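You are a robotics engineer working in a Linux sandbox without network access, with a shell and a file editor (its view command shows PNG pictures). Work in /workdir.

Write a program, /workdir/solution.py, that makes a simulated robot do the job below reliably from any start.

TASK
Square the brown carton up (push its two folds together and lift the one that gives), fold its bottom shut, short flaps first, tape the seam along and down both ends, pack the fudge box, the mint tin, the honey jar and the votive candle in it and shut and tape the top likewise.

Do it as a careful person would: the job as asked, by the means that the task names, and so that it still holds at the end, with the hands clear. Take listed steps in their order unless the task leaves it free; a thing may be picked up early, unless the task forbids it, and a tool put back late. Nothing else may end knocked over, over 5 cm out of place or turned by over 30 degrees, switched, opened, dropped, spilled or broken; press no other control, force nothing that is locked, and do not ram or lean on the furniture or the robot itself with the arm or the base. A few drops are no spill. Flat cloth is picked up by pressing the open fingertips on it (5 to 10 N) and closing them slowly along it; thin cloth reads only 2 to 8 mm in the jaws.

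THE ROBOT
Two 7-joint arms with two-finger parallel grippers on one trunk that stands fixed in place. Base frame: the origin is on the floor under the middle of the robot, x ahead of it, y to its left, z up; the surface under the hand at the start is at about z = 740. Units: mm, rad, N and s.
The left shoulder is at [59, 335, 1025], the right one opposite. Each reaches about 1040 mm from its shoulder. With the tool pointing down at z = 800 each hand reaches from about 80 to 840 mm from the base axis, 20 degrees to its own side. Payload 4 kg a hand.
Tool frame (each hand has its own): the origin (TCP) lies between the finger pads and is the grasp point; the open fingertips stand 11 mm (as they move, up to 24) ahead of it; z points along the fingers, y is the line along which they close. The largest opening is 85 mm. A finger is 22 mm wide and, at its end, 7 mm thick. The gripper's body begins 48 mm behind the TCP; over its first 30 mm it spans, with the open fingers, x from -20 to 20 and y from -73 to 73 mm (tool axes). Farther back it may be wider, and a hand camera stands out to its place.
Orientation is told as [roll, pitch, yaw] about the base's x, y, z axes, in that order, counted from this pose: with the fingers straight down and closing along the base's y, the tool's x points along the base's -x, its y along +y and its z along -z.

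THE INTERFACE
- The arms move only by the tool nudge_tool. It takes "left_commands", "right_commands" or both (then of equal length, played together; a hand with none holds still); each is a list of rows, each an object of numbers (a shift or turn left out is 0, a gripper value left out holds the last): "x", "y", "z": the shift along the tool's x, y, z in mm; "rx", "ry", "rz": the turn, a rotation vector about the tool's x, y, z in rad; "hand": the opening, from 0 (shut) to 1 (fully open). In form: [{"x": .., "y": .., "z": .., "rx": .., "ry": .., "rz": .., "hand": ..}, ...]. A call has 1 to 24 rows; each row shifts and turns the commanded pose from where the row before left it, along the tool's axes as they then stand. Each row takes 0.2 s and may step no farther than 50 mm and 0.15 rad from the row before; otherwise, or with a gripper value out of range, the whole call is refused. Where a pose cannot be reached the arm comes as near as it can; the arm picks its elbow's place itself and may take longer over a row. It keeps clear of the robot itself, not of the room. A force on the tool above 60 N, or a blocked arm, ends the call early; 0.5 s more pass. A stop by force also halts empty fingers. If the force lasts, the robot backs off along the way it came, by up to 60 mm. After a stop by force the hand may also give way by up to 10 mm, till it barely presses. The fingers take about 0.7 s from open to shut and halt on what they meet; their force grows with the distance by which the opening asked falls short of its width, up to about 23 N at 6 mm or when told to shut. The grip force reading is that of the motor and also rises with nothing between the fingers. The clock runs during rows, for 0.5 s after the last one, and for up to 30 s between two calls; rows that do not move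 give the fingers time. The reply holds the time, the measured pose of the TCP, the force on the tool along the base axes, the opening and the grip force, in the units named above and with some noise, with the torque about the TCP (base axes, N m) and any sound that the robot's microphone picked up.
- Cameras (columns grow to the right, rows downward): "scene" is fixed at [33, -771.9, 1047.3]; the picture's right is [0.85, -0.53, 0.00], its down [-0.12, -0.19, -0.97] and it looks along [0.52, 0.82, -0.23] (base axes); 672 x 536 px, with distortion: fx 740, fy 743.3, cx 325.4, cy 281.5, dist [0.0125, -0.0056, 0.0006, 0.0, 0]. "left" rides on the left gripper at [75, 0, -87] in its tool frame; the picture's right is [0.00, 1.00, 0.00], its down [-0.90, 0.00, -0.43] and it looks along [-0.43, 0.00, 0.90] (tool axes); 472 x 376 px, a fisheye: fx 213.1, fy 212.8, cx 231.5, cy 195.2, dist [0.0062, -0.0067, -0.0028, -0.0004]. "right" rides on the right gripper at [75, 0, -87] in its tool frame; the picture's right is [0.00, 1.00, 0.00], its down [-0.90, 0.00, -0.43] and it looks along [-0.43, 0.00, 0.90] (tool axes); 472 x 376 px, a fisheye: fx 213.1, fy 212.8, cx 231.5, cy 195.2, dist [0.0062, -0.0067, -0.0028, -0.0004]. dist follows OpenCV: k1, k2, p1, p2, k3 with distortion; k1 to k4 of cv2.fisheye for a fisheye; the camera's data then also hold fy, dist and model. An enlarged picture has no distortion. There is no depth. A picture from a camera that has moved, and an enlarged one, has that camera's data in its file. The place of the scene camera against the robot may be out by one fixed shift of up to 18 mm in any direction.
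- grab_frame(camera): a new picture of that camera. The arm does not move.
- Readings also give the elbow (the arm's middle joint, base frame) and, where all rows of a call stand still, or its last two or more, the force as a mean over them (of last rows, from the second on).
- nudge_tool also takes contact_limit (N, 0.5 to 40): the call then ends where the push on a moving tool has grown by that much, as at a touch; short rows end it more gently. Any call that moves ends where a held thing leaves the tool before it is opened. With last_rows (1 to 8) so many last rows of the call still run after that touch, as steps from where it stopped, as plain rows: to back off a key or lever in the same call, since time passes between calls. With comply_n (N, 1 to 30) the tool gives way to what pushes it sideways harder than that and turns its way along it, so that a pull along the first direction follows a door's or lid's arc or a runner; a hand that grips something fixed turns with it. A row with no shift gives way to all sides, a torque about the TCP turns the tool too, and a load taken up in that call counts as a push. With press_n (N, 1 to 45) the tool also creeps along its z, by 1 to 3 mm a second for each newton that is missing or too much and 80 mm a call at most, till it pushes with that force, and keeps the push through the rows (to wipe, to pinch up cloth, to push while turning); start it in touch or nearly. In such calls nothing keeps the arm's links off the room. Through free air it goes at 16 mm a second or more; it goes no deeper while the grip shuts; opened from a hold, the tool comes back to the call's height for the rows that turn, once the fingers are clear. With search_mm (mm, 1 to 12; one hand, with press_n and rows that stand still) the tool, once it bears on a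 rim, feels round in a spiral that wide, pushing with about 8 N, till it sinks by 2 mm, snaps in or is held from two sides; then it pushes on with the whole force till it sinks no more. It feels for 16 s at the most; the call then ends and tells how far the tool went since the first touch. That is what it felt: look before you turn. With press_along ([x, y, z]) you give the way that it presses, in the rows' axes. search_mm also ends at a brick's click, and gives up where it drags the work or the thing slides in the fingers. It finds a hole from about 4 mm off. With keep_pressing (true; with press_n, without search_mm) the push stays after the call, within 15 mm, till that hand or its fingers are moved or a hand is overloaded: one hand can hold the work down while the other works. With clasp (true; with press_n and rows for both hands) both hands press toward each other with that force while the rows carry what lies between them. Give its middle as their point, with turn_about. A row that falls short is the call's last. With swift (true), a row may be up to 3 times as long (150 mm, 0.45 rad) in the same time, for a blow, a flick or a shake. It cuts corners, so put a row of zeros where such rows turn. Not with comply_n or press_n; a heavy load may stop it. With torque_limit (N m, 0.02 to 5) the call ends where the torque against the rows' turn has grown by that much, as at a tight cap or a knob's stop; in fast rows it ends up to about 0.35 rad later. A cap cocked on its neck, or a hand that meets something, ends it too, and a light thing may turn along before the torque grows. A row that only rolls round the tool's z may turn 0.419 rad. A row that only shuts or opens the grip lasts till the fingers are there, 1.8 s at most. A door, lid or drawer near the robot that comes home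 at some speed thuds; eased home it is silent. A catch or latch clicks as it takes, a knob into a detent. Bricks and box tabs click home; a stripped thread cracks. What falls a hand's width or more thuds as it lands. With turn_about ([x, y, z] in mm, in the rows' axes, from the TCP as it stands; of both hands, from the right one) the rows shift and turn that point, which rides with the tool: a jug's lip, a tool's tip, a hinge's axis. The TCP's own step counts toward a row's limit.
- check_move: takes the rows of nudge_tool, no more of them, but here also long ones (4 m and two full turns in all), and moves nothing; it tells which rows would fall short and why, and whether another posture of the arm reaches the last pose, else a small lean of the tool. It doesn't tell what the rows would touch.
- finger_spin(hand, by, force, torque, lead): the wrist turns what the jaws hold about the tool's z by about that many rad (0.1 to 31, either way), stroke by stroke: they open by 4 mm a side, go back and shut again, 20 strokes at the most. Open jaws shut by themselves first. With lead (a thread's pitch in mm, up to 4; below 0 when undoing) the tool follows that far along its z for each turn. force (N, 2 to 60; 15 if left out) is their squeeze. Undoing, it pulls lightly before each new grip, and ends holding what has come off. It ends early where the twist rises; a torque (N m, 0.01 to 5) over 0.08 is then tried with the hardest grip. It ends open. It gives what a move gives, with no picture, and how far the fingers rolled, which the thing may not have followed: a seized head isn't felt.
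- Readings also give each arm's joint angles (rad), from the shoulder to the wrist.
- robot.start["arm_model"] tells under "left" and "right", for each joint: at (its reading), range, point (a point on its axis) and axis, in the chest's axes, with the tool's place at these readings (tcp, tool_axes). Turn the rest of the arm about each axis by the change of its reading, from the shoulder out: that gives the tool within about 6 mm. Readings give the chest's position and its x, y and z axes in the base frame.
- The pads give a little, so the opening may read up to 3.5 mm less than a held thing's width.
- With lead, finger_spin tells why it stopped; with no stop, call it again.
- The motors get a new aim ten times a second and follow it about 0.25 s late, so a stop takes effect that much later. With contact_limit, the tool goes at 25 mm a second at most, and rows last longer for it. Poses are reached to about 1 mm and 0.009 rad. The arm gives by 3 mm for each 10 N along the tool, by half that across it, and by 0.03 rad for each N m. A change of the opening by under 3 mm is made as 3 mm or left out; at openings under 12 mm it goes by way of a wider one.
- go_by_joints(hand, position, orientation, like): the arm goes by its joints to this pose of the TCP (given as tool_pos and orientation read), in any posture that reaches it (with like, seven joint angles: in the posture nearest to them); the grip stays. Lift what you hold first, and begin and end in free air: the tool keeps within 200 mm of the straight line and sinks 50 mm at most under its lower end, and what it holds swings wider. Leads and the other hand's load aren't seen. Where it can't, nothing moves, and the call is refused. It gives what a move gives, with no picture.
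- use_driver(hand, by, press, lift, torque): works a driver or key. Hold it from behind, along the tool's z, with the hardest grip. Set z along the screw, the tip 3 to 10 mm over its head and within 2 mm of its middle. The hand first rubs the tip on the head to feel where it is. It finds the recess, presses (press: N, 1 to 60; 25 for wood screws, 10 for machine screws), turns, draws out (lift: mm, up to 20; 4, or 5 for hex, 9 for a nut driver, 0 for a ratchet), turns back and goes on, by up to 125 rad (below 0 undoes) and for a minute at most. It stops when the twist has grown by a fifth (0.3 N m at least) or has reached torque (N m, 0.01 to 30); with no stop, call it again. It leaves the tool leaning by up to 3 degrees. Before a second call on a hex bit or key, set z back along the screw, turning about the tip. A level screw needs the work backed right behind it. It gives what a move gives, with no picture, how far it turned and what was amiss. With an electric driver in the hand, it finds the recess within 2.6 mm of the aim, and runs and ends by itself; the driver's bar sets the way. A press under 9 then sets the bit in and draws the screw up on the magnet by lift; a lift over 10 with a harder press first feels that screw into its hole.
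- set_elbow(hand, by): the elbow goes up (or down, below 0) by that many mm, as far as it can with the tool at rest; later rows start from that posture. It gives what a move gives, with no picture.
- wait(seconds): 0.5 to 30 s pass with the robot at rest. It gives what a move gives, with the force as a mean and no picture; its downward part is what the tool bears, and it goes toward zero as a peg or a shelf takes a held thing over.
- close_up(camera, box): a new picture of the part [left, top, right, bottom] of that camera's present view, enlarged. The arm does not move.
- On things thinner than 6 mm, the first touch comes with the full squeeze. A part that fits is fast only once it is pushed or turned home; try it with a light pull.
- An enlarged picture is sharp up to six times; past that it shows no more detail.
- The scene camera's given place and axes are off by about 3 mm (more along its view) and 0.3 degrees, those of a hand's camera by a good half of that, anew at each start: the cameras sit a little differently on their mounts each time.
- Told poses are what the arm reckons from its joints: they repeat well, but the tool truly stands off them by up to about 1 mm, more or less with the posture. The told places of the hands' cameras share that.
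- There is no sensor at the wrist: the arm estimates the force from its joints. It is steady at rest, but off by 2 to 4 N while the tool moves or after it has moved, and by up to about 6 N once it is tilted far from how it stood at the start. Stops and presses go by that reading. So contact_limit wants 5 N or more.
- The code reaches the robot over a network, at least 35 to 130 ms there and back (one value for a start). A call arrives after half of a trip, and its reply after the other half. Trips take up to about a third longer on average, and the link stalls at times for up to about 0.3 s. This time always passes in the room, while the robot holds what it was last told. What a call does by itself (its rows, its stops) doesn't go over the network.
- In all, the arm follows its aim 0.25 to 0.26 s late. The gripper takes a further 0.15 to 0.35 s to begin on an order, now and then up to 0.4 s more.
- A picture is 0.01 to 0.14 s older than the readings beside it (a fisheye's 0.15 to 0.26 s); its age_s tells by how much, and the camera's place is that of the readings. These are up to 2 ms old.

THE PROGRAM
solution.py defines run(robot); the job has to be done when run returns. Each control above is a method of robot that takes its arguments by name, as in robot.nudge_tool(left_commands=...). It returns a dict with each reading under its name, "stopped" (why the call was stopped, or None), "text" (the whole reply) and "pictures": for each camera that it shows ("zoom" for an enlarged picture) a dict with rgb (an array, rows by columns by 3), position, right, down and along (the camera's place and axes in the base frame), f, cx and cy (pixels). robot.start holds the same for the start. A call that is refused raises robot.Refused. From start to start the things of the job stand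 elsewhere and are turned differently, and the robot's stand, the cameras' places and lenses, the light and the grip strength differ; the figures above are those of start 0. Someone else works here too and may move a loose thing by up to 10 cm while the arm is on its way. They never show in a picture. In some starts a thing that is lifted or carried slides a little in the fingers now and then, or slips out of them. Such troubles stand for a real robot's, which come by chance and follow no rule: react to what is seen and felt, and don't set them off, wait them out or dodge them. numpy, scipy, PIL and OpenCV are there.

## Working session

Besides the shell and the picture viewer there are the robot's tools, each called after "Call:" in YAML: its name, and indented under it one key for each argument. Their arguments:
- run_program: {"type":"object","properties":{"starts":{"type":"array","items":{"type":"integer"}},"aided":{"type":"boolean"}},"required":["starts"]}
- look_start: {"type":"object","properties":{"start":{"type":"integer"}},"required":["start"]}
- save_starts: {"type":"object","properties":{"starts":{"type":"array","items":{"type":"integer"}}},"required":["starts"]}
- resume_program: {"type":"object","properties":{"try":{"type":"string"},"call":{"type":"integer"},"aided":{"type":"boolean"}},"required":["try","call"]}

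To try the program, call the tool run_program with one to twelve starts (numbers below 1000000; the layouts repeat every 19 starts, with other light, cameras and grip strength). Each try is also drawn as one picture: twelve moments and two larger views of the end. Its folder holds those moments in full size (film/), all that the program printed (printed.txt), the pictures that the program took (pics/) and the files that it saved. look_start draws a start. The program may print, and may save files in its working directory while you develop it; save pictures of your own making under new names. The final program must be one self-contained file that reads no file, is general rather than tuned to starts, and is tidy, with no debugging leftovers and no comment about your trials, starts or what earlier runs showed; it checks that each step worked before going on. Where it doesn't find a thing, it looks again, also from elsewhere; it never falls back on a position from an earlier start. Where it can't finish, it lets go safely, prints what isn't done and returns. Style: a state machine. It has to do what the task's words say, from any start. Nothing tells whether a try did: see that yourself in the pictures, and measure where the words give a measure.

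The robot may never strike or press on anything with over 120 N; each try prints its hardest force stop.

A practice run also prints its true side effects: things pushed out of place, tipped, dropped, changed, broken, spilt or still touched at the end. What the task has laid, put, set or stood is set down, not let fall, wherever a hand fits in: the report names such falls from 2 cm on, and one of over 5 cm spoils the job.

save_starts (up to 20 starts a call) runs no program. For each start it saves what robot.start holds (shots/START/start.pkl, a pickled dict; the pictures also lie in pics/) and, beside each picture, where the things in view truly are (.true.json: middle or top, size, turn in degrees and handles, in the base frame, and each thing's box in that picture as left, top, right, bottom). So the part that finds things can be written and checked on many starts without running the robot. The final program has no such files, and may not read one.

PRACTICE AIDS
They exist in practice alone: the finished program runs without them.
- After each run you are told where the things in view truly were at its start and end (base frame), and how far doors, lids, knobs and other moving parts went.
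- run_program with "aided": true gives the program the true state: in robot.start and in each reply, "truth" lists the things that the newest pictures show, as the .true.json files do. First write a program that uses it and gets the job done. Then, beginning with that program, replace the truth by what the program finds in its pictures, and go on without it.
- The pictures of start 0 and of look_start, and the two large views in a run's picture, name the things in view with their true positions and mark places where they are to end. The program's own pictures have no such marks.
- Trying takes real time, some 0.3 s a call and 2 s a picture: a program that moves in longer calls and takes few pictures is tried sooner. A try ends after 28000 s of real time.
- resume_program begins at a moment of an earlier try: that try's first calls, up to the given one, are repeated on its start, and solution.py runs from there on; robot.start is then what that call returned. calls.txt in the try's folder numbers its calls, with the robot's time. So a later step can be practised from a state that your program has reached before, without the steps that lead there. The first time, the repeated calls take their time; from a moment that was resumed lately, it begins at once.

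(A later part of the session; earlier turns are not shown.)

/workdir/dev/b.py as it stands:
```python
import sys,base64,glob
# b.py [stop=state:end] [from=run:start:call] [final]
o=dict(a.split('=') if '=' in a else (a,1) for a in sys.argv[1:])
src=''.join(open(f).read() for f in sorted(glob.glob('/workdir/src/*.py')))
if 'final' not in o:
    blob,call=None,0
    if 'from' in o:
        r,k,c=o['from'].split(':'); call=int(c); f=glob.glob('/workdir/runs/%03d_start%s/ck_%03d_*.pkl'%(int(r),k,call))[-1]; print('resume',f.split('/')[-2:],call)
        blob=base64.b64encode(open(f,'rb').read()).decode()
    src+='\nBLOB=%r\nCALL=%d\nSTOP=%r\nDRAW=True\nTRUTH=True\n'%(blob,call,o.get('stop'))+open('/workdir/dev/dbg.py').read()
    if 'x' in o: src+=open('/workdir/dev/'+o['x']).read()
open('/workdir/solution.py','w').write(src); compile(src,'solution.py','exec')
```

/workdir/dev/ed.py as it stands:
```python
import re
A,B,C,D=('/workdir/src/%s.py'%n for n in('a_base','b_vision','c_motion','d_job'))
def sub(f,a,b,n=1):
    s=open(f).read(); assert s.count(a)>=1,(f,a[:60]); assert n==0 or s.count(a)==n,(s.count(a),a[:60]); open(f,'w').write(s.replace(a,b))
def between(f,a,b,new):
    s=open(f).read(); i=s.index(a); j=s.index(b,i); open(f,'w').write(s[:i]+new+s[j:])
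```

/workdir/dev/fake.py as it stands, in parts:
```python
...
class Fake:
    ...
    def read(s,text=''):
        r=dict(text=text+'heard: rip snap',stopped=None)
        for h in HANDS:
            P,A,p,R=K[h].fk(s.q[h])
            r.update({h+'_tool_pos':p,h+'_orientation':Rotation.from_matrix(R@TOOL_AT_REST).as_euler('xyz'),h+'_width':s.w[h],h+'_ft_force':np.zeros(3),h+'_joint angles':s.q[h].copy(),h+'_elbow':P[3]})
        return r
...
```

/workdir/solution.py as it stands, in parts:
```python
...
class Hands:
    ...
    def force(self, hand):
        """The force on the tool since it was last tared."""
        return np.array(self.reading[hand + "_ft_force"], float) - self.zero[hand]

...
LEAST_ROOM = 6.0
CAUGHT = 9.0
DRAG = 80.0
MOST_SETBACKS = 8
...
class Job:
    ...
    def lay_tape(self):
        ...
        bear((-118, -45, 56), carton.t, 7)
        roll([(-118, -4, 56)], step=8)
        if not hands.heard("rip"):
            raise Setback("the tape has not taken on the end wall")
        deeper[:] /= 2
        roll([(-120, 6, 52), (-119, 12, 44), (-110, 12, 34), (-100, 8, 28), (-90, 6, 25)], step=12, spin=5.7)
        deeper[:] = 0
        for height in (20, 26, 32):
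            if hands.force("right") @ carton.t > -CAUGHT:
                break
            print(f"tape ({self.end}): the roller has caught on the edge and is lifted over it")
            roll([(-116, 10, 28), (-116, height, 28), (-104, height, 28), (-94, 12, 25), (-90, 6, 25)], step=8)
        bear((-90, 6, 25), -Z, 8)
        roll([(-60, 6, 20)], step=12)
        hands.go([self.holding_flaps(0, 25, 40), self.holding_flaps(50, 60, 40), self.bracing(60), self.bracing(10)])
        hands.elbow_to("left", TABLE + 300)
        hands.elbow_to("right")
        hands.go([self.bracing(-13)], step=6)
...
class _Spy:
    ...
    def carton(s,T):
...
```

View /workdir/pics/m.png

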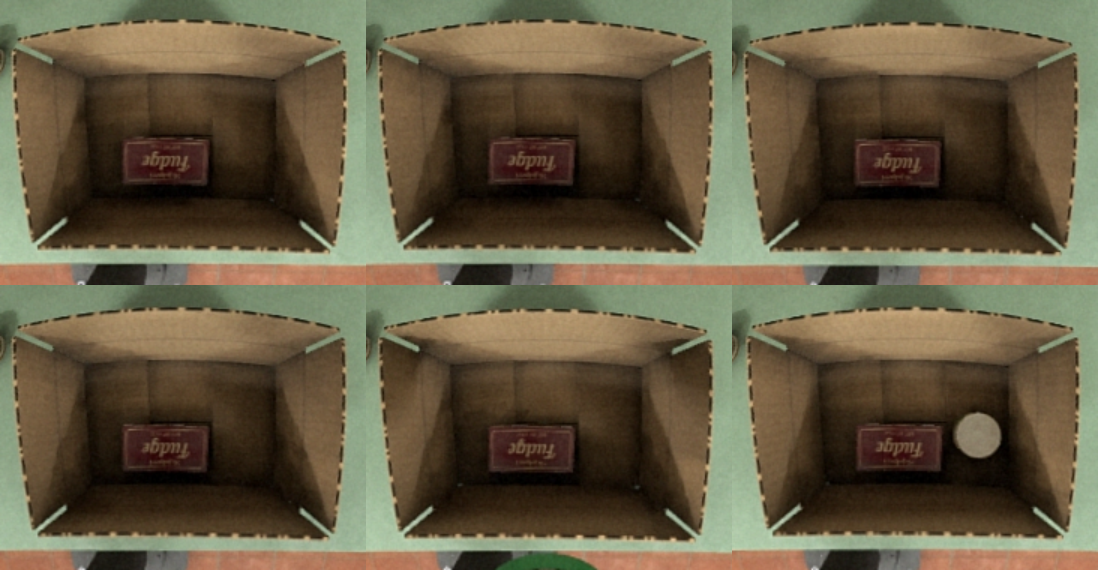

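```bash
cd /workdir/dev; python3 - <<'E'
exec(open('ed.py').read())
sub(D,'''            if hands.force("right") @ carton.t > -CAUGHT:
''','''            if hands.force("right") @ carton.t > -MOST_ROLLING_DRAG:
''')
sub(D,'CAUGHT = 9.0\n','MOST_ROLLING_DRAG = 9.0\n')
E
python3 b.py final; cp ../solution.py final_106.py; rm -rf ../src_106; cp -r ../src ../src_106; awk 'length>120' ../solution.py | wc -l; diff final_101.py ../solution.py; grep -n "open(\|pickle\|truth\|import " ../solution.py
```

```text
0
93a94,97
> class Slip(Setback):
>     """A hand has lost its load."""
> 
> 
623a628,642
> def top_share(views, good, place, colour):
>     """How much of the upper face of a round good that stands at that place has that colour."""
>     return max(view.share(colour, place.at(0, 0, TABLE + good.height / 2) + top_face(good)) for view in views)
> 
> 
> def stands_at(views, good, place):
>     """Whether the good is seen at that place. A shiny one that is upside down shows only its upper face."""
>     upturned = good.shiny and top_share(views, good, place, good.name) < 0.3
>     for shiny in (good.shiny, good.height) if upturned else (good.shiny,):
>         result = settle(views, good_shape(good._replace(shiny=shiny)), place, least=LEAST_SUPPORT)
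>         if result and place.close_to(Place(*result.values), 10, 8 if good.length else 90):
>             return True
>     return False
> 
> 
640,641c659
<     face = place.at(0, 0, TABLE + good.height / 2) + top_face(good)
<     known = max(view.share(colour, face) for view in views for colour in colours_of(good)) > 0.3
---
>     known = max(top_share(views, good, place, colour) for colour in colours_of(good)) > 0.3
955c973
<                 raise Setback(f"the {load} slipped out of the {hand} hand")
---
>                 raise Slip(f"the {load} slipped out of the {hand} hand")
980a999
> MOST_ROLLING_DRAG = 9.0
1042c1061
<             return False
---
>             return isinstance(setback, Slip) and self.let_go(setback)
1689a1709,1713
>         for height in (20, 26, 32):
>             if hands.force("right") @ carton.t > -MOST_ROLLING_DRAG:
>                 break
>             print(f"tape ({self.end}): the roller has caught on the edge and is lifted over it")
>             roll([(-116, 10, 28), (-116, height, 28), (-104, height, 28), (-94, 12, 25), (-90, 6, 25)], step=8)
1821c1845,1848
<         """Take the good from the table; gives the hand that holds it."""
---
>         """Take the good from the table; gives the hand that holds it.
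> 
>         It is looked at from just above and, at a first attempt, between the fingers; the grip is the last check.
>         """
1830,1831c1857
<             result = settle(hands.look(hand), good_shape(good), place, least=LEAST_SUPPORT)
<             if not result or not place.close_to(Place(*result.values), 10, 8 if good.length else 90):
---
>             if (lift or len(self.missed) == 1) and not stands_at(hands.look(hand), good, place):
6:import math
7:import re
8:from collections import Counter, namedtuple
9:from contextlib import suppress
10:from functools import partial
11:from itertools import product, zip_longest
13:import cv2
14:import numpy as np
15:from scipy.spatial import ConvexHull
16:from scipy.spatial.transform import Rotation
1391:    def check_open(self):
```

Call:
run_program:
  starts: [239,240,241,242,243,244,245,246,247,248,249,250]

```text
start 239: the program ran to its end; ended at 735 s after 374 calls; force stops 0; side effects: none; picture: runs/106_start239/film.png
truly, at the start (base frame, mm): brown carton middle [345.0, -185.0, 742.0], turned -77.0 degrees; fudge box middle [286.0, 29.0, 755.0], turned -17.0 degrees; brown carton inside top [302.0, -195.0, 818.0], turned -77.0 degrees; mint tin middle [517.0, 77.0, 752.0], turned -99.0 degrees; honey jar middle [345.0, 124.0, 761.0], turned -25.0 degrees; votive candle middle [482.0, -32.0, 759.0], turned -95.0 degrees; green tape gun middle [391.0, -519.0, 769.0], turned -16.0 degrees; brown carton back top flap middle [466.0, -310.0, 751.0], turned to 0.0 degrees (shut 90.0, open 0.0); brown carton right wall middle [388.0, -365.0, 744.0], turned to 2.0 degrees (shut 90.0, open 0.0); brown carton left top flap middle [420.0, -131.0, 748.0], turned to 0.0 degrees (shut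 90.0, open 0.0); brown carton back wall middle [380.0, -331.0, 751.0], turned to 178.0 degrees (shut 90.0, open 0.0); leaflet middle [720.0, -260.0, 873.0], turned -90.0 degrees; brown carton front top flap middle [431.0, -164.0, 742.0], turned to 0.0 degrees (shut 90.0, open 0.0); brown carton right bottom flap middle [305.0, -384.0, 744.0], turned to -0.0 degrees (shut 90.0, open 0.0); brown carton left wall middle [337.0, -151.0, 748.0], turned to 2.0 degrees (shut 90.0, open 0.0); brown carton back bottom flap middle [293.0, -351.0, 751.0], turned to 0.0 degrees (shut 90.0, open 0.0)
truly, at the end (base frame, mm): brown carton middle [525.0, -237.0, 792.0], turned -90.0 degrees; green tape gun middle [397.0, -520.0, 769.0], turned -16.0 degrees; brown carton right top flap middle [447.0, -315.0, 839.0], turned to 90.7 degrees (shut 90.0, open 0.0); brown carton left top flap middle [449.0, -167.0, 838.0], turned to 92.1 degrees (shut 90.0, open 0.0); brown carton left wall middle [448.0, -129.0, 792.0], turned to 87.5 degrees (shut 90.0, open 0.0); brown carton right wall middle [449.0, -353.0, 792.0], turned to 87.5 degrees (shut 90.0, open 0.0); brown carton back top flap middle [410.0, -244.0, 843.0], turned to 90.2 degrees (shut 90.0, open 0.0); brown carton front top flap middle [487.0, -238.0, 843.0], turned to 90.4 degrees (shut 90.0, open 0.0)
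truly, parts that move: brown carton back top flap turns from 90 (shut) to 0 (open) degrees: 0 at the start, 0 to 90.4 on the way, 90.2 at the end; brown carton right wall turns from 90 (shut) to 0 (open) degrees: 2 at the start, 2 to 135 on the way, 87.5 at the end; brown carton left top flap turns from 90 (shut) to 0 (open) degrees: 0 at the start, 0 to 152.9 on the way, 92.1 at the end; brown carton back wall turns from 90 (shut) to 0 (open) degrees: 178 at the start, 45 to 178 on the way, 92.5 at the end; brown carton front top flap turns from 90 (shut) to 0 (open) degrees: 0 at the start, -0.3 to 90.4 on the way, 90.4 at the end; brown carton right bottom flap turns from 90 (shut) to 0 (open) degrees: -0 at the start, -0 to 154.3 on the way, 89.7 at the end; brown carton left wall turns from 90 (shut) to 0 (open) degrees: 2 at the start, 2 to 135 on the way, 87.5 at the end; brown carton back bottom flap turns from 90 (shut) to 0 (open) degrees: 0 at the start, 0 to 90.4 on the way, 90 at the end
The carton is packed and taped.

start 240: the program ran to its end; ended at 229 s after 166 calls; force stops 0; side effects: none; picture: runs/106_start240/film.png
truly, at the start (base frame, mm): brown carton middle [538.0, -158.0, 742.0], turned -90.0 degrees; fudge box middle [675.0, 30.0, 755.0], turned -12.0 degrees; brown carton inside top [493.0, -158.0, 818.0], turned -90.0 degrees; mint tin middle [417.0, 68.0, 752.0], turned -161.0 degrees; honey jar middle [363.0, -56.0, 761.0], turned 69.0 degrees; votive candle middle [446.0, 232.0, 759.0], turned -146.0 degrees; brown carton back bottom flap middle [448.0, -308.0, 751.0], turned to 0.0 degrees (shut 90.0, open 0.0); brown carton back wall middle [537.0, -308.0, 751.0], turned to 178.0 degrees (shut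 90.0, open 0.0); brown carton right bottom flap middle [452.0, -343.0, 744.0], turned to -0.0 degrees (shut 90.0, open 0.0); brown carton front bottom flap middle [449.0, -158.0, 742.0], turned to 0.0 degrees (shut 90.0, open 0.0); brown carton left bottom flap middle [453.0, -123.0, 748.0], turned to 0.0 degrees (shut 90.0, open 0.0); brown carton back top flap middle [626.0, -309.0, 751.0], turned to 0.0 degrees (shut 90.0, open 0.0); brown carton left wall middle [538.0, -123.0, 748.0], turned to 2.0 degrees (shut 90.0, open 0.0); brown carton front top flap middle [627.0, -159.0, 742.0], turned to 0.0 degrees (shut 90.0, open 0.0); brown carton left top flap middle [623.0, -124.0, 748.0], turned to 0.0 degrees (shut 90.0, open 0.0); green tape gun middle [513.0, -517.0, 769.0], turned 8.0 degrees
truly, at the end (base frame, mm): brown carton middle [537.0, -212.0, 742.0], turned -90.0 degrees; fudge box middle [675.0, 30.0, 755.0], turned -12.0 degrees; mint tin middle [417.0, 68.0, 752.0], turned -161.0 degrees; honey jar middle [363.0, -56.0, 761.0], turned 69.0 degrees; votive candle middle [446.0, 232.0, 759.0], turned -146.0 degrees; brown carton back wall middle [537.0, -219.0, 895.0], turned to 92.7 degrees (shut 90.0, open 0.0); brown carton left wall middle [537.0, -103.0, 819.0], turned to 87.3 degrees (shut 90.0, open 0.0); brown carton right wall middle [538.0, -327.0, 819.0], turned to 87.3 degrees (shut 90.0, open 0.0); brown carton back bottom flap middle [449.0, -219.0, 895.0], turned to 0.0 degrees (shut 90.0, open 0.0); brown carton back top flap middle [626.0, -218.0, 895.0], turned to 0.0 degrees (shut 90.0, open 0.0); brown carton left bottom flap middle [452.0, -104.0, 819.0], turned to 0.0 degrees (shut 90.0, open 0.0); brown carton left top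 flap middle [622.0, -103.0, 819.0], turned to 0.0 degrees (shut 90.0, open 0.0); brown carton right bottom flap middle [453.0, -327.0, 818.0], turned to -0.0 degrees (shut 90.0, open 0.0); brown carton right top flap middle [623.0, -327.0, 818.0], turned to 0.2 degrees (shut 90.0, open 0.0); green tape gun middle [513.0, -517.0, 769.0], turned 8.0 degrees; brown carton front bottom flap middle [449.0, -212.0, 742.0], turned to -0.0 degrees (shut 90.0, open 0.0)
truly, parts that move: brown carton back bottom flap turns from 90 (shut) to 0 (open) degrees: 0 at the start, 0 to 0 on the way, 0 at the end; brown carton back wall turns from 90 (shut) to 0 (open) degrees: 178 at the start, 45 to 178 on the way, 92.7 at the end; brown carton right bottom flap turns from 90 (shut) to 0 (open) degrees: -0 at the start, -0 to -0 on the way, -0 at the end; brown carton front bottom flap turns from 90 (shut) to 0 (open) degrees: 0 at the start, 0 to 0 on the way, -0 at the end; brown carton left bottom flap turns from 90 (shut) to 0 (open) degrees: 0 at the start, 0 to 0 on the way, 0 at the end; brown carton back top flap turns from 90 (shut) to 0 (open) degrees: 0 at the start, 0 to 0 on the way, 0 at the end; brown carton left wall turns from 90 (shut) to 0 (open) degrees: 2 at the start, 2 to 135 on the way, 87.3 at the end; brown carton front top flap turns from 90 (shut) to 0 (open) degrees: 0 at the start, 0 to 0 on the way, 0 at the end
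stand_up (bottom): the carton is not where the hands expect it
stand_up (bottom): the carton is not where the hands expect it
stand_up (bottom): the carton is not where the hands expect it
stand_up (bottom): the carton is not where the hands expect it
stand_up (bottom): the carton is not where the hands expect it
stand_up (bottom): the carton is not where the hands expect it
stand_up (bottom): the carton is not where the hands expect it
stand_up (bottom): the carton is not where the hands expect it
stand_up (bottom): the carton is not where the hands expect it
Not done: fold the bottom shut, tape the bottom, turn the carton over, pack the fudge box, pack the mint tin, pack the honey jar, pack the votive candle, fold the top shut, tape the top

start 241: the program ran to its end; ended at 798 s after 427 calls; force stops 0; side effects: none; picture: runs/106_start241/film.png
truly, at the start (base frame, mm): brown carton middle [344.0, -186.0, 742.0], turned -71.0 degrees; fudge box middle [607.0, 204.0, 755.0], turned -28.0 degrees; brown carton inside top [301.0, -200.0, 818.0], turned -71.0 degrees; mint tin middle [345.0, 160.0, 752.0], turned -91.0 degrees; honey jar middle [438.0, 36.0, 761.0], turned -8.0 degrees; votive candle middle [536.0, -82.0, 759.0], turned 161.0 degrees; brown carton back top flap middle [476.0, -299.0, 751.0], turned to 0.0 degrees (shut 90.0, open 0.0); brown carton back wall middle [392.0, -328.0, 751.0], turned to 178.0 degrees (shut 90.0, open 0.0); brown carton back bottom flap middle [307.0, -356.0, 751.0], turned to 0.0 degrees (shut 90.0, open 0.0); brown carton front top flap middle [428.0, -157.0, 742.0], turned to 0.0 degrees (shut 90.0, open 0.0); brown carton left top flap middle [413.0, -125.0, 748.0], turned to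 0.0 degrees (shut 90.0, open 0.0); green tape gun middle [430.0, -526.0, 769.0], turned 24.0 degrees; brown carton left wall middle [332.0, -152.0, 748.0], turned to 2.0 degrees (shut 90.0, open 0.0); leaflet middle [721.0, -124.0, 873.0], turned -98.0 degrees; brown carton front bottom flap middle [259.0, -214.0, 742.0], turned to 0.0 degrees (shut 90.0, open 0.0); brown carton left bottom flap middle [252.0, -179.0, 748.0], turned to 0.0 degrees (shut 90.0, open 0.0)
truly, at the end (base frame, mm): brown carton middle [492.0, -266.0, 792.0], turned -90.0 degrees; green tape gun middle [435.0, -522.0, 769.0], turned 24.0 degrees; brown carton right top flap middle [414.0, -343.0, 839.0], turned to 90.7 degrees (shut 90.0, open 0.0); brown carton right wall middle [415.0, -381.0, 792.0], turned to 87.4 degrees (shut 90.0, open 0.0); brown carton left top flap middle [417.0, -195.0, 839.0], turned to 90.3 degrees (shut 90.0, open 0.0); brown carton left wall middle [415.0, -157.0, 792.0], turned to 87.4 degrees (shut 90.0, open 0.0); brown carton back top flap middle [377.0, -272.0, 843.0], turned to 90.2 degrees (shut 90.0, open 0.0); brown carton front top flap middle [454.0, -266.0, 843.0], turned to 90.3 degrees (shut 90.0, open 0.0); brown carton back wall middle [339.0, -272.0, 792.0], turned to 92.6 degrees (shut 90.0, open 0.0)
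truly, parts that move: brown carton back top flap turns from 90 (shut) to 0 (open) degrees: 0 at the start, 0 to 90.3 on the way, 90.2 at the end; brown carton back wall turns from 90 (shut) to 0 (open) degrees: 178 at the start, 45 to 178 on the way, 92.6 at the end; brown carton back bottom flap turns from 90 (shut) to 0 (open) degrees: 0 at the start, 0 to 90.4 on the way, 90 at the end; brown carton front top flap turns from 90 (shut) to 0 (open) degrees: 0 at the start, 0 to 90.3 on the way, 90.3 at the end; brown carton left top flap turns from 90 (shut) to 0 (open) degrees: 0 at the start, 0 to 150.1 on the way, 90.3 at the end; brown carton left wall turns from 90 (shut) to 0 (open) degrees: 2 at the start, 2 to 135 on the way, 87.4 at the end; brown carton front bottom flap turns from 90 (shut) to 0 (open) degrees: 0 at the start, 0 to 90.4 on the way, 90 at the end; brown carton left bottom flap turns from 90 (shut) to 0 (open) degrees: 0 at the start, 0 to 151.9 on the way, 89.7 at the end
pack (top): the mint tin slipped out of the right hand
pack (top): the mint tin has been moved
The carton is packed and taped.

start 242: the program ran to its end; ended at 716 s after 369 calls; force stops 0; side effects: none; picture: runs/106_start242/film.png
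truly, at the start (base frame, mm): brown carton middle [324.0, -93.0, 742.0], turned -72.0 degrees; fudge box middle [590.0, 67.0, 755.0], turned 159.0 degrees; brown carton inside top [281.0, -107.0, 818.0], turned -72.0 degrees; mint tin middle [319.0, 152.0, 752.0], turned 27.0 degrees; honey jar middle [421.0, 113.0, 761.0], turned -176.0 degrees; votive candle middle [372.0, 280.0, 759.0], turned -97.0 degrees; leaflet middle [670.0, -221.0, 873.0], turned -87.0 degrees; brown carton back top flap middle [454.0, -209.0, 751.0], turned to 0.0 degrees (shut 90.0, open 0.0); brown carton right top flap middle [461.0, -243.0, 744.0], turned to -0.0 degrees (shut 90.0, open 0.0); brown carton back wall middle [370.0, -236.0, 751.0], turned to 178.0 degrees (shut 90.0, open 0.0); brown carton right wall middle [381.0, -270.0, 744.0], turned to 2.0 degrees (shut 90.0, open 0.0); brown carton front top flap middle [408.0, -66.0, 742.0], turned to 0.0 degrees (shut 90.0, open 0.0); brown carton left top flap middle [394.0, -34.0, 748.0], turned to 0.0 degrees (shut 90.0, open 0.0); brown carton back bottom flap middle [285.0, -263.0, 751.0], turned to 0.0 degrees (shut 90.0, open 0.0); brown carton right bottom flap middle [300.0, -296.0, 744.0], turned to -0.0 degrees (shut 90.0, open 0.0); brown carton left wall middle [313.0, -60.0, 748.0], turned to 2.0 degrees (shut 90.0, open 0.0)
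truly, at the end (base frame, mm): brown carton middle [480.0, -206.0, 792.0], turned -90.0 degrees; green tape gun middle [415.0, -566.0, 769.0], turned -5.0 degrees; brown carton right top flap middle [402.0, -284.0, 839.0], turned to 90.7 degrees (shut 90.0, open 0.0); brown carton right wall middle [404.0, -322.0, 792.0], turned to 87.4 degrees (shut 90.0, open 0.0); brown carton left top flap middle [404.0, -136.0, 837.0], turned to 92.8 degrees (shut 90.0, open 0.0); brown carton left wall middle [403.0, -98.0, 792.0], turned to 87.4 degrees (shut 90.0, open 0.0); brown carton back top flap middle [365.0, -213.0, 843.0], turned to 90.2 degrees (shut 90.0, open 0.0); brown carton front top flap middle [442.0, -206.0, 843.0], turned to 90.4 degrees (shut 90.0, open 0.0)
truly, parts that move: brown carton back top flap turns from 90 (shut) to 0 (open) degrees: 0 at the start, 0 to 90.4 on the way, 90.2 at the end; brown carton right top flap turns from 90 (shut) to 0 (open) degrees: -0 at the start, -0 to 150.5 on the way, 90.7 at the end; brown carton back wall turns from 90 (shut) to 0 (open) degrees: 178 at the start, 45 to 178 on the way, 92.6 at the end; brown carton right wall turns from 90 (shut) to 0 (open) degrees: 2 at the start, 2 to 135 on the way, 87.4 at the end; brown carton front top flap turns from 90 (shut) to 0 (open) degrees: 0 at the start, -0.3 to 90.4 on the way, 90.4 at the end; brown carton left top flap turns from 90 (shut) to 0 (open) degrees: 0 at the start, 0 to 154.1 on the way, 92.8 at the end; brown carton back bottom flap turns from 90 (shut) to 0 (open) degrees: 0 at the start, 0 to 90.4 on the way, 90 at the end; brown carton right bottom flap turns from 90 (shut) to 0 (open) degrees: -0 at the start, -0 to 153 on the way, 89.7 at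 the end
The carton is packed and taped.

start 243: the program ran to its end; ended at 715 s after 388 calls; force stops 0; side effects: none; picture: runs/106_start243/film.png
truly, at the start (base frame, mm): brown carton middle [485.0, -157.0, 742.0], turned -80.0 degrees; fudge box middle [581.0, 67.0, 755.0], turned 152.0 degrees; brown carton inside top [441.0, -165.0, 818.0], turned -80.0 degrees; mint tin middle [319.0, 51.0, 752.0], turned -99.0 degrees; honey jar middle [428.0, 45.0, 761.0], turned -162.0 degrees; votive candle middle [312.0, 131.0, 759.0], turned 59.0 degrees; brown carton back wall middle [511.0, -304.0, 751.0], turned to 178.0 degrees (shut 90.0, open 0.0); brown carton back top flap middle [599.0, -288.0, 751.0], turned to 0.0 degrees (shut 90.0, open 0.0); brown carton right wall middle [518.0, -339.0, 744.0], turned to 2.0 degrees (shut 90.0, open 0.0); brown carton right top flap middle [601.0, -323.0, 744.0], turned to -0.0 degrees (shut 90.0, open 0.0); brown carton back bottom flap middle [424.0, -320.0, 751.0], turned to 0.0 degrees (shut 90.0, open 0.0); brown carton right bottom flap middle [434.0, -354.0, 744.0], turned to -0.0 degrees (shut 90.0, open 0.0); brown carton front top flap middle [572.0, -141.0, 742.0], turned to 0.0 degrees (shut 90.0, open 0.0); leaflet middle [798.0, -253.0, 873.0], turned -75.0 degrees; brown carton left wall middle [478.0, -122.0, 748.0], turned to 2.0 degrees (shut 90.0, open 0.0); brown carton left top flap middle [562.0, -107.0, 748.0], turned to 0.0 degrees (shut 90.0, open 0.0)
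truly, at the end (base frame, mm): brown carton middle [526.0, -192.0, 792.0], turned -90.0 degrees; green tape gun middle [431.0, -541.0, 769.0], turned 14.0 degrees; brown carton right top flap middle [448.0, -269.0, 839.0], turned to 90.6 degrees (shut 90.0, open 0.0); brown carton right wall middle [450.0, -307.0, 792.0], turned to 87.4 degrees (shut 90.0, open 0.0); brown carton left top flap middle [451.0, -121.0, 838.0], turned to 92.2 degrees (shut 90.0, open 0.0); brown carton left wall middle [449.0, -83.0, 792.0], turned to 87.4 degrees (shut 90.0, open 0.0); brown carton back top flap middle [411.0, -199.0, 843.0], turned to 90.2 degrees (shut 90.0, open 0.0); brown carton front top flap middle [488.0, -192.0, 843.0], turned to 90.4 degrees (shut 90.0, open 0.0); brown carton back wall middle [373.0, -199.0, 792.0], turned to 92.6 degrees (shut 90.0, open 0.0)
truly, parts that move: brown carton back wall turns from 90 (shut) to 0 (open) degrees: 178 at the start, 45 to 178 on the way, 92.6 at the end; brown carton back top flap turns from 90 (shut) to 0 (open) degrees: 0 at the start, 0 to 90.4 on the way, 90.2 at the end; brown carton right wall turns from 90 (shut) to 0 (open) degrees: 2 at the start, 2 to 135 on the way, 87.4 at the end; brown carton right top flap turns from 90 (shut) to 0 (open) degrees: -0 at the start, -0 to 150.5 on the way, 90.6 at the end; brown carton back bottom flap turns from 90 (shut) to 0 (open) degrees: 0 at the start, 0 to 90.4 on the way, 90 at the end; brown carton right bottom flap turns from 90 (shut) to 0 (open) degrees: -0 at the start, -0 to 152.5 on the way, 89.7 at the end; brown carton front top flap turns from 90 (shut) to 0 (open) degrees: 0 at the start, 0 to 90.4 on the way, 90.4 at the end; brown carton left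 wall turns from 90 (shut) to 0 (open) degrees: 2 at the start, 2 to 135 on the way, 87.4 at the end
pack (top): the fudge box has been moved
The carton is packed and taped.

start 244: the program ran to its end; ended at 724 s after 378 calls; force stops 0; side effects: none; picture: runs/106_start244/film.png
truly, at the start (base frame, mm): brown carton middle [445.0, -203.0, 742.0], turned -88.0 degrees; fudge box middle [530.0, 53.0, 755.0], turned -156.0 degrees; brown carton inside top [401.0, -205.0, 818.0], turned -88.0 degrees; mint tin middle [419.0, 113.0, 752.0], turned 61.0 degrees; honey jar middle [504.0, 241.0, 761.0], turned -96.0 degrees; votive candle middle [416.0, -24.0, 759.0], turned 36.0 degrees; brown carton back wall middle [451.0, -353.0, 751.0], turned to 178.0 degrees (shut 90.0, open 0.0); brown carton back bottom flap middle [362.0, -356.0, 751.0], turned to 0.0 degrees (shut 90.0, open 0.0); brown carton right wall middle [452.0, -388.0, 744.0], turned to 2.0 degrees (shut 90.0, open 0.0); brown carton right bottom flap middle [367.0, -391.0, 744.0], turned to -0.0 degrees (shut 90.0, open 0.0); brown carton back top flap middle [540.0, -349.0, 751.0], turned to 0.0 degrees (shut 90.0, open 0.0); brown carton right top flap middle [537.0, -385.0, 744.0], turned to -0.0 degrees (shut 90.0, open 0.0); brown carton front bottom flap middle [356.0, -207.0, 742.0], turned to 0.0 degrees (shut 90.0, open 0.0); brown carton left wall middle [444.0, -168.0, 748.0], turned to 2.0 degrees (shut 90.0, open 0.0); brown carton left bottom flap middle [359.0, -171.0, 748.0], turned to 0.0 degrees (shut 90.0, open 0.0); brown carton front top flap middle [534.0, -200.0, 742.0], turned to 0.0 degrees (shut 90.0, open 0.0)
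truly, at the end (base frame, mm): brown carton middle [514.0, -226.0, 792.0], turned -90.0 degrees; green tape gun middle [467.0, -571.0, 769.0], turned -1.0 degrees; brown carton left top flap middle [438.0, -156.0, 839.0], turned to 90.7 degrees (shut 90.0, open 0.0); brown carton right top flap middle [436.0, -304.0, 839.0], turned to 90.7 degrees (shut 90.0, open 0.0); brown carton left wall middle [436.0, -118.0, 792.0], turned to 87.4 degrees (shut 90.0, open 0.0); brown carton right wall middle [438.0, -342.0, 792.0], turned to 87.4 degrees (shut 90.0, open 0.0); brown carton back top flap middle [398.0, -233.0, 843.0], turned to 90.2 degrees (shut 90.0, open 0.0); brown carton front top flap middle [475.0, -226.0, 843.0], turned to 90.3 degrees (shut 90.0, open 0.0)
truly, parts that move: brown carton back wall turns from 90 (shut) to 0 (open) degrees: 178 at the start, 45 to 178 on the way, 92.6 at the end; brown carton back bottom flap turns from 90 (shut) to 0 (open) degrees: 0 at the start, 0 to 90.4 on the way, 90 at the end; brown carton right wall turns from 90 (shut) to 0 (open) degrees: 2 at the start, 2 to 135 on the way, 87.4 at the end; brown carton right bottom flap turns from 90 (shut) to 0 (open) degrees: -0 at the start, -0 to 152.9 on the way, 89.7 at the end; brown carton back top flap turns from 90 (shut) to 0 (open) degrees: 0 at the start, 0 to 90.4 on the way, 90.2 at the end; brown carton right top flap turns from 90 (shut) to 0 (open) degrees: -0 at the start, -0 to 150.6 on the way, 90.7 at the end; brown carton front bottom flap turns from 90 (shut) to 0 (open) degrees: 0 at the start, 0 to 90.3 on the way, 90 at the end; brown carton left wall turns from 90 (shut) to 0 (open) degrees: 2 at the start, 2 to 135 on the way, 87.4 at the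 end
The carton is packed and taped.

start 245: the program ran to its end; ended at 754 s after 380 calls; force stops 0; side effects: none; picture: runs/106_start245/film.png
truly, at the start (base frame, mm): brown carton middle [444.0, -214.0, 742.0], turned -93.0 degrees; fudge box middle [352.0, 119.0, 755.0], turned -146.0 degrees; brown carton inside top [400.0, -211.0, 818.0], turned -93.0 degrees; mint tin middle [416.0, -1.0, 752.0], turned -93.0 degrees; honey jar middle [381.0, 242.0, 761.0], turned 90.0 degrees; votive candle middle [523.0, 44.0, 759.0], turned 50.0 degrees; brown carton back wall middle [435.0, -364.0, 751.0], turned to 178.0 degrees (shut 90.0, open 0.0); brown carton back top flap middle [524.0, -369.0, 751.0], turned to 0.0 degrees (shut 90.0, open 0.0); brown carton back bottom flap middle [347.0, -358.0, 751.0], turned to 0.0 degrees (shut 90.0, open 0.0); brown carton left wall middle [446.0, -179.0, 748.0], turned to 2.0 degrees (shut 90.0, open 0.0); brown carton left bottom flap middle [362.0, -174.0, 748.0], turned to 0.0 degrees (shut 90.0, open 0.0); brown carton left top flap middle [531.0, -184.0, 748.0], turned to 0.0 degrees (shut 90.0, open 0.0); brown carton front top flap middle [533.0, -219.0, 742.0], turned to 0.0 degrees (shut 90.0, open 0.0); brown carton front bottom flap middle [356.0, -209.0, 742.0], turned to 0.0 degrees (shut 90.0, open 0.0); green tape gun middle [446.0, -563.0, 769.0], turned 19.0 degrees; leaflet middle [766.0, -133.0, 873.0], turned -71.0 degrees
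truly, at the end (base frame, mm): brown carton middle [532.0, -201.0, 792.0], turned -90.0 degrees; green tape gun middle [451.0, -567.0, 769.0], turned 18.0 degrees; brown carton right top flap middle [454.0, -278.0, 839.0], turned to 90.7 degrees (shut 90.0, open 0.0); brown carton right wall middle [456.0, -316.0, 792.0], turned to 87.5 degrees (shut 90.0, open 0.0); brown carton left top flap middle [457.0, -131.0, 838.0], turned to 91.4 degrees (shut 90.0, open 0.0); brown carton left wall middle [455.0, -93.0, 792.0], turned to 87.5 degrees (shut 90.0, open 0.0); brown carton back top flap middle [417.0, -208.0, 843.0], turned to 90.2 degrees (shut 90.0, open 0.0); brown carton front top flap middle [494.0, -201.0, 843.0], turned to 90.3 degrees (shut 90.0, open 0.0); brown carton back wall middle [379.0, -208.0, 792.0], turned to 92.5 degrees (shut 90.0, open 0.0)
truly, parts that move: brown carton back wall turns from 90 (shut) to 0 (open) degrees: 178 at the start, 45 to 178 on the way, 92.5 at the end; brown carton back top flap turns from 90 (shut) to 0 (open) degrees: 0 at the start, 0 to 90.4 on the way, 90.2 at the end; brown carton back bottom flap turns from 90 (shut) to 0 (open) degrees: 0 at the start, 0 to 90.4 on the way, 90 at the end; brown carton left wall turns from 90 (shut) to 0 (open) degrees: 2 at the start, 2 to 135 on the way, 87.5 at the end; brown carton left bottom flap turns from 90 (shut) to 0 (open) degrees: 0 at the start, 0 to 151.7 on the way, 89.7 at the end; brown carton left top flap turns from 90 (shut) to 0 (open) degrees: 0 at the start, 0 to 152 on the way, 91.4 at the end; brown carton front top flap turns from 90 (shut) to 0 (open) degrees: 0 at the start, -1.3 to 90.4 on the way, 90.3 at the end; brown carton front bottom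 flap turns from 90 (shut) to 0 (open) degrees: 0 at the start, 0 to 90.4 on the way, 90 at the end
The carton is packed and taped.

start 246: the program ran to its end; ended at 703 s after 374 calls; force stops 0; side effects: none; picture: runs/106_start246/film.png
truly, at the start (base frame, mm): brown carton middle [426.0, -175.0, 742.0], turned -100.0 degrees; fudge box middle [563.0, 183.0, 755.0], turned -95.0 degrees; brown carton inside top [382.0, -167.0, 818.0], turned -100.0 degrees; mint tin middle [288.0, 199.0, 752.0], turned -7.0 degrees; honey jar middle [516.0, 86.0, 761.0], turned 23.0 degrees; votive candle middle [509.0, -9.0, 759.0], turned 11.0 degrees; brown carton back top flap middle [488.0, -338.0, 751.0], turned to 0.0 degrees (shut 90.0, open 0.0); brown carton back wall middle [400.0, -323.0, 751.0], turned to 178.0 degrees (shut 90.0, open 0.0); brown carton front top flap middle [513.0, -190.0, 742.0], turned to 0.0 degrees (shut 90.0, open 0.0); leaflet middle [729.0, -200.0, 873.0], turned -90.0 degrees; brown carton left top flap middle [515.0, -155.0, 748.0], turned to 0.0 degrees (shut 90.0, open 0.0); brown carton left wall middle [432.0, -140.0, 748.0], turned to 2.0 degrees (shut 90.0, open 0.0); brown carton back bottom flap middle [313.0, -308.0, 751.0], turned to 0.0 degrees (shut 90.0, open 0.0); brown carton front bottom flap middle [338.0, -160.0, 742.0], turned to 0.0 degrees (shut 90.0, open 0.0); green tape gun middle [389.0, -541.0, 769.0], turned 10.0 degrees; brown carton left bottom flap middle [348.0, -126.0, 748.0], turned to 0.0 degrees (shut 90.0, open 0.0)
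truly, at the end (base frame, mm): brown carton middle [520.0, -202.0, 792.0], turned -87.0 degrees; green tape gun middle [400.0, -541.0, 769.0], turned 10.0 degrees; brown carton right top flap middle [446.0, -282.0, 839.0], turned to 90.7 degrees (shut 90.0, open 0.0); brown carton left top flap middle [442.0, -135.0, 838.0], turned to 91.4 degrees (shut 90.0, open 0.0); brown carton left wall middle [438.0, -97.0, 792.0], turned to 87.5 degrees (shut 90.0, open 0.0); brown carton right wall middle [449.0, -320.0, 792.0], turned to 87.5 degrees (shut 90.0, open 0.0); brown carton back top flap middle [405.0, -213.0, 843.0], turned to 90.2 degrees (shut 90.0, open 0.0); brown carton front top flap middle [482.0, -203.0, 843.0], turned to 90.3 degrees (shut 90.0, open 0.0); brown carton back wall middle [367.0, -215.0, 792.0], turned to 92.5 degrees (shut 90.0, open 0.0)
truly, parts that move: brown carton back top flap turns from 90 (shut) to 0 (open) degrees: 0 at the start, 0 to 90.4 on the way, 90.2 at the end; brown carton back wall turns from 90 (shut) to 0 (open) degrees: 178 at the start, 45 to 178 on the way, 92.5 at the end; brown carton front top flap turns from 90 (shut) to 0 (open) degrees: 0 at the start, 0 to 90.3 on the way, 90.3 at the end; brown carton left top flap turns from 90 (shut) to 0 (open) degrees: 0 at the start, 0 to 151.9 on the way, 91.4 at the end; brown carton left wall turns from 90 (shut) to 0 (open) degrees: 2 at the start, 2 to 135 on the way, 87.5 at the end; brown carton back bottom flap turns from 90 (shut) to 0 (open) degrees: 0 at the start, 0 to 90.4 on the way, 90 at the end; brown carton front bottom flap turns from 90 (shut) to 0 (open) degrees: 0 at the start, 0 to 90.4 on the way, 90 at the end; brown carton left bottom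 flap turns from 90 (shut) to 0 (open) degrees: 0 at the start, 0 to 152.2 on the way, 89.7 at the end
The carton is packed and taped.

start 247: the program ran to its end; ended at 696 s after 369 calls; force stops 0; side effects: none; picture: runs/106_start247/film.png
truly, at the start (base frame, mm): brown carton middle [431.0, -118.0, 742.0], turned -86.0 degrees; fudge box middle [534.0, 71.0, 755.0], turned -25.0 degrees; brown carton inside top [386.0, -121.0, 818.0], turned -86.0 degrees; mint tin middle [408.0, 101.0, 752.0], turned 139.0 degrees; honey jar middle [459.0, 184.0, 761.0], turned -97.0 degrees; votive candle middle [539.0, 175.0, 759.0], turned -90.0 degrees; brown carton back top flap middle [530.0, -261.0, 751.0], turned to 0.0 degrees (shut 90.0, open 0.0); brown carton back wall middle [442.0, -268.0, 751.0], turned to 178.0 degrees (shut 90.0, open 0.0); brown carton right top flap middle [529.0, -296.0, 744.0], turned to -0.0 degrees (shut 90.0, open 0.0); brown carton right wall middle [444.0, -303.0, 744.0], turned to 2.0 degrees (shut 90.0, open 0.0); brown carton front top flap middle [519.0, -112.0, 742.0], turned to 0.0 degrees (shut 90.0, open 0.0); brown carton back bottom flap middle [353.0, -274.0, 751.0], turned to 0.0 degrees (shut 90.0, open 0.0); brown carton left top flap middle [513.0, -77.0, 748.0], turned to 0.0 degrees (shut 90.0, open 0.0); brown carton right bottom flap middle [360.0, -309.0, 744.0], turned to -0.0 degrees (shut 90.0, open 0.0); brown carton left wall middle [428.0, -83.0, 748.0], turned to 2.0 degrees (shut 90.0, open 0.0); brown carton front bottom flap middle [342.0, -125.0, 742.0], turned to 0.0 degrees (shut 90.0, open 0.0)
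truly, at the end (base frame, mm): brown carton middle [521.0, -192.0, 792.0], turned -89.0 degrees; green tape gun middle [530.0, -513.0, 769.0], turned 36.0 degrees; brown carton right top flap middle [444.0, -270.0, 839.0], turned to 90.6 degrees (shut 90.0, open 0.0); brown carton right wall middle [446.0, -308.0, 792.0], turned to 87.5 degrees (shut 90.0, open 0.0); brown carton left top flap middle [445.0, -123.0, 837.0], turned to 92.5 degrees (shut 90.0, open 0.0); brown carton left wall middle [443.0, -85.0, 792.0], turned to 87.5 degrees (shut 90.0, open 0.0); brown carton back top flap middle [406.0, -200.0, 843.0], turned to 90.2 degrees (shut 90.0, open 0.0); brown carton right bottom flap middle [444.0, -270.0, 745.0], turned to 89.7 degrees (shut 90.0, open 0.0); brown carton front top flap middle [483.0, -193.0, 843.0], turned to 90.4 degrees (shut 90.0, open 0.0); brown carton back wall middle [368.0, -201.0, 792.0], turned to 92.5 degrees (shut 90.0, open 0.0)
truly, parts that move: brown carton back top flap turns from 90 (shut) to 0 (open) degrees: 0 at the start, 0 to 90.4 on the way, 90.2 at the end; brown carton back wall turns from 90 (shut) to 0 (open) degrees: 178 at the start, 45 to 178 on the way, 92.5 at the end; brown carton right top flap turns from 90 (shut) to 0 (open) degrees: -0 at the start, -0 to 150.6 on the way, 90.6 at the end; brown carton right wall turns from 90 (shut) to 0 (open) degrees: 2 at the start, 2 to 135 on the way, 87.5 at the end; brown carton front top flap turns from 90 (shut) to 0 (open) degrees: 0 at the start, 0 to 90.4 on the way, 90.4 at the end; brown carton back bottom flap turns from 90 (shut) to 0 (open) degrees: 0 at the start, 0 to 90.4 on the way, 90 at the end; brown carton left top flap turns from 90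 (shut) to 0 (open) degrees: 0 at the start, 0 to 153.8 on the way, 92.5 at the end; brown carton right bottom flap turns from 90 (shut) to 0 (open) degrees: -0 at the start, -0 to 152.3 on the way, 89.7 at the end
The carton is packed and taped.

start 248: the program ran to its end; ended at 738 s after 379 calls; force stops 0; side effects: none; picture: runs/106_start248/film.png
truly, at the start (base frame, mm): brown carton middle [387.0, -66.0, 742.0], turned -114.0 degrees; fudge box middle [497.0, 124.0, 755.0], turned 94.0 degrees; brown carton inside top [347.0, -48.0, 818.0], turned -114.0 degrees; mint tin middle [487.0, 236.0, 752.0], turned 107.0 degrees; honey jar middle [610.0, 76.0, 761.0], turned 104.0 degrees; votive candle middle [394.0, 161.0, 759.0], turned -100.0 degrees; brown carton back top flap middle [408.0, -239.0, 751.0], turned to 0.0 degrees (shut 90.0, open 0.0); brown carton front top flap middle [469.0, -102.0, 742.0], turned to 0.0 degrees (shut 90.0, open 0.0); brown carton left top flap middle [479.0, -69.0, 748.0], turned to 0.0 degrees (shut 90.0, open 0.0); brown carton back wall middle [326.0, -203.0, 751.0], turned to 178.0 degrees (shut 90.0, open 0.0); brown carton left wall middle [402.0, -34.0, 748.0], turned to 2.0 degrees (shut 90.0, open 0.0); leaflet middle [761.0, -134.0, 873.0], turned -90.0 degrees; brown carton back bottom flap middle [245.0, -167.0, 751.0], turned to 0.0 degrees (shut 90.0, open 0.0); brown carton right bottom flap middle [235.0, -201.0, 744.0], turned to -0.0 degrees (shut 90.0, open 0.0); brown carton front bottom flap middle [306.0, -30.0, 742.0], turned to 0.0 degrees (shut 90.0, open 0.0); brown carton left bottom flap middle [324.0, 0.0, 748.0], turned to 0.0 degrees (shut 90.0, open 0.0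)
truly, at the end (base frame, mm): brown carton middle [520.0, -192.0, 792.0], turned -89.0 degrees; green tape gun middle [426.0, -518.0, 769.0], turned 8.0 degrees; brown carton right top flap middle [443.0, -271.0, 839.0], turned to 90.6 degrees (shut 90.0, open 0.0); brown carton left top flap middle [443.0, -123.0, 839.0], turned to 90.3 degrees (shut 90.0, open 0.0); brown carton right wall middle [446.0, -309.0, 792.0], turned to 87.5 degrees (shut 90.0, open 0.0); brown carton left wall middle [440.0, -85.0, 792.0], turned to 87.5 degrees (shut 90.0, open 0.0); brown carton back top flap middle [405.0, -201.0, 843.0], turned to 90.2 degrees (shut 90.0, open 0.0); brown carton front top flap middle [482.0, -193.0, 843.0], turned to 90.3 degrees (shut 90.0, open 0.0); brown carton back wall middle [366.0, -202.0, 792.0], turned to 92.5 degrees (shut 90.0, open 0.0)
truly, parts that move: brown carton back top flap turns from 90 (shut) to 0 (open) degrees: 0 at the start, 0 to 90.3 on the way, 90.2 at the end; brown carton front top flap turns from 90 (shut) to 0 (open) degrees: 0 at the start, 0 to 90.3 on the way, 90.3 at the end; brown carton left top flap turns from 90 (shut) to 0 (open) degrees: 0 at the start, 0 to 149.7 on the way, 90.3 at the end; brown carton back wall turns from 90 (shut) to 0 (open) degrees: 178 at the start, 45 to 178 on the way, 92.5 at the end; brown carton left wall turns from 90 (shut) to 0 (open) degrees: 2 at the start, 2 to 135 on the way, 87.5 at the end; brown carton back bottom flap turns from 90 (shut) to 0 (open) degrees: 0 at the start, 0 to 90.4 on the way, 90 at the end; brown carton right bottom flap turns from 90 (shut) to 0 (open) degrees: -0 at the start, -0 to 153.4 on the way, 89.7 at the end; brown carton front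 bottom flap turns from 90 (shut) to 0 (open) degrees: 0 at the start, 0 to 90.4 on the way, 90 at the end
The carton is packed and taped.

start 249: the program ran to its end; ended at 691 s after 362 calls; force stops 0; side effects: none; picture: runs/106_start249/film.png
truly, at the start (base frame, mm): brown carton middle [543.0, -250.0, 742.0], turned -78.0 degrees; fudge box middle [636.0, 7.0, 755.0], turned -19.0 degrees; brown carton inside top [499.0, -260.0, 818.0], turned -78.0 degrees; mint tin middle [429.0, 149.0, 752.0], turned -140.0 degrees; honey jar middle [517.0, -81.0, 761.0], turned -180.0 degrees; votive candle middle [418.0, -17.0, 759.0], turned 120.0 degrees; brown carton back bottom flap middle [487.0, -415.0, 751.0], turned to 0.0 degrees (shut 90.0, open 0.0); brown carton right bottom flap middle [498.0, -449.0, 744.0], turned to -0.0 degrees (shut 90.0, open 0.0); brown carton back wall middle [574.0, -397.0, 751.0], turned to 178.0 degrees (shut 90.0, open 0.0); brown carton right wall middle [581.0, -432.0, 744.0], turned to 2.0 degrees (shut 90.0, open 0.0); brown carton front bottom flap middle [456.0, -269.0, 742.0], turned to 0.0 degrees (shut 90.0, open 0.0); brown carton left bottom flap middle [453.0, -234.0, 748.0], turned to 0.0 degrees (shut 90.0, open 0.0); brown carton back top flap middle [661.0, -379.0, 751.0], turned to 0.0 degrees (shut 90.0, open 0.0); brown carton right top flap middle [664.0, -414.0, 744.0], turned to -0.0 degrees (shut 90.0, open 0.0); brown carton left wall middle [536.0, -216.0, 748.0], turned to 2.0 degrees (shut 90.0, open 0.0); green tape gun middle [466.0, -649.0, 769.0], turned -3.0 degrees
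truly, at the end (base frame, mm): brown carton middle [512.0, -271.0, 792.0], turned -88.0 degrees; green tape gun middle [468.0, -649.0, 769.0], turned -3.0 degrees; brown carton right top flap middle [437.0, -351.0, 839.0], turned to 90.8 degrees (shut 90.0, open 0.0); brown carton right wall middle [440.0, -389.0, 792.0], turned to 87.5 degrees (shut 90.0, open 0.0); brown carton left top flap middle [435.0, -203.0, 837.0], turned to 93.4 degrees (shut 90.0, open 0.0); brown carton left wall middle [431.0, -165.0, 792.0], turned to 87.5 degrees (shut 90.0, open 0.0); brown carton back top flap middle [397.0, -282.0, 843.0], turned to 90.2 degrees (shut 90.0, open 0.0); brown carton front top flap middle [474.0, -273.0, 843.0], turned to 90.4 degrees (shut 90.0, open 0.0); brown carton back wall middle [359.0, -283.0, 792.0], turned to 92.5 degrees (shut 90.0, open 0.0)
truly, parts that move: brown carton back bottom flap turns from 90 (shut) to 0 (open) degrees: 0 at the start, 0 to 90.4 on the way, 90 at the end; brown carton right bottom flap turns from 90 (shut) to 0 (open) degrees: -0 at the start, -0 to 152 on the way, 89.7 at the end; brown carton back wall turns from 90 (shut) to 0 (open) degrees: 178 at the start, 45 to 178 on the way, 92.5 at the end; brown carton right wall turns from 90 (shut) to 0 (open) degrees: 2 at the start, 2 to 135 on the way, 87.5 at the end; brown carton front bottom flap turns from 90 (shut) to 0 (open) degrees: 0 at the start, 0 to 90.4 on the way, 90 at the end; brown carton left bottom flap turns from 90 (shut) to 0 (open) degrees: 0 at the start, 0 to 152.1 on the way, 89.7 at the end; brown carton back top flap turns from 90 (shut) to 0 (open) degrees: 0 at the start, 0 to 90.4 on the way, 90.2 at the end; brown carton right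 top flap turns from 90 (shut) to 0 (open) degrees: -0 at the start, -0 to 150.5 on the way, 90.8 at the end
The carton is packed and taped.

start 250: the program ran to its end; ended at 731 s after 391 calls; force stops 0; side effects: none; picture: runs/106_start250/film.png
truly, at the start (base frame, mm): brown carton middle [392.0, -99.0, 742.0], turned -86.0 degrees; fudge box middle [490.0, 198.0, 755.0], turned 110.0 degrees; brown carton inside top [348.0, -103.0, 818.0], turned -86.0 degrees; mint tin middle [384.0, 156.0, 752.0], turned -149.0 degrees; honey jar middle [376.0, 245.0, 761.0], turned 41.0 degrees; votive candle middle [620.0, 64.0, 759.0], turned -145.0 degrees; brown carton back top flap middle [492.0, -242.0, 751.0], turned to 0.0 degrees (shut 90.0, open 0.0); brown carton front top flap middle [481.0, -93.0, 742.0], turned to 0.0 degrees (shut 90.0, open 0.0); brown carton back wall middle [403.0, -249.0, 751.0], turned to 178.0 degrees (shut 90.0, open 0.0); brown carton left top flap middle [474.0, -58.0, 748.0], turned to 0.0 degrees (shut 90.0, open 0.0); brown carton left wall middle [389.0, -64.0, 748.0], turned to 2.0 degrees (shut 90.0, open 0.0); brown carton back bottom flap middle [315.0, -256.0, 751.0], turned to 0.0 degrees (shut 90.0, open 0.0); brown carton front bottom flap middle [303.0, -106.0, 742.0], turned to 0.0 degrees (shut 90.0, open 0.0); brown carton left bottom flap middle [305.0, -71.0, 748.0], turned to 0.0 degrees (shut 90.0, open 0.0); leaflet middle [817.0, -114.0, 873.0], turned -91.0 degrees; green tape gun middle [556.0, -506.0, 769.0], turned 3.0 degrees
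truly, at the end (base frame, mm): brown carton middle [522.0, -193.0, 792.0], turned -88.0 degrees; green tape gun middle [559.0, -507.0, 769.0], turned 2.0 degrees; brown carton right top flap middle [446.0, -273.0, 839.0], turned to 90.6 degrees (shut 90.0, open 0.0); brown carton left top flap middle [444.0, -125.0, 838.0], turned to 92.2 degrees (shut 90.0, open 0.0); brown carton left wall middle [441.0, -87.0, 792.0], turned to 87.4 degrees (shut 90.0, open 0.0); brown carton right wall middle [449.0, -311.0, 792.0], turned to 87.4 degrees (shut 90.0, open 0.0); brown carton back top flap middle [406.0, -204.0, 843.0], turned to 90.2 degrees (shut 90.0, open 0.0); brown carton front top flap middle [483.0, -194.0, 843.0], turned to 90.4 degrees (shut 90.0, open 0.0); brown carton back wall middle [368.0, -205.0, 792.0], turned to 92.6 degrees (shut 90.0, open 0.0)
truly, parts that move: brown carton back top flap turns from 90 (shut) to 0 (open) degrees: 0 at the start, 0 to 90.4 on the way, 90.2 at the end; brown carton front top flap turns from 90 (shut) to 0 (open) degrees: 0 at the start, 0 to 90.4 on the way, 90.4 at the end; brown carton back wall turns from 90 (shut) to 0 (open) degrees: 178 at the start, 45 to 178 on the way, 92.6 at the end; brown carton left top flap turns from 90 (shut) to 0 (open) degrees: 0 at the start, 0 to 153.2 on the way, 92.2 at the end; brown carton left wall turns from 90 (shut) to 0 (open) degrees: 2 at the start, 2 to 135 on the way, 87.4 at the end; brown carton back bottom flap turns from 90 (shut) to 0 (open) degrees: 0 at the start, 0 to 90.4 on the way, 90 at the end; brown carton front bottom flap turns from 90 (shut) to 0 (open) degrees: 0 at the start, 0 to 90.3 on the way, 90 at the end; brown carton left bottom flap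 turns from 90 (shut) to 0 (open) degrees: 0 at the start, 0 to 150.6 on the way, 89.7 at the end
tape (bottom): the tape gun slipped out of the right hand
The carton is packed and taped.
```

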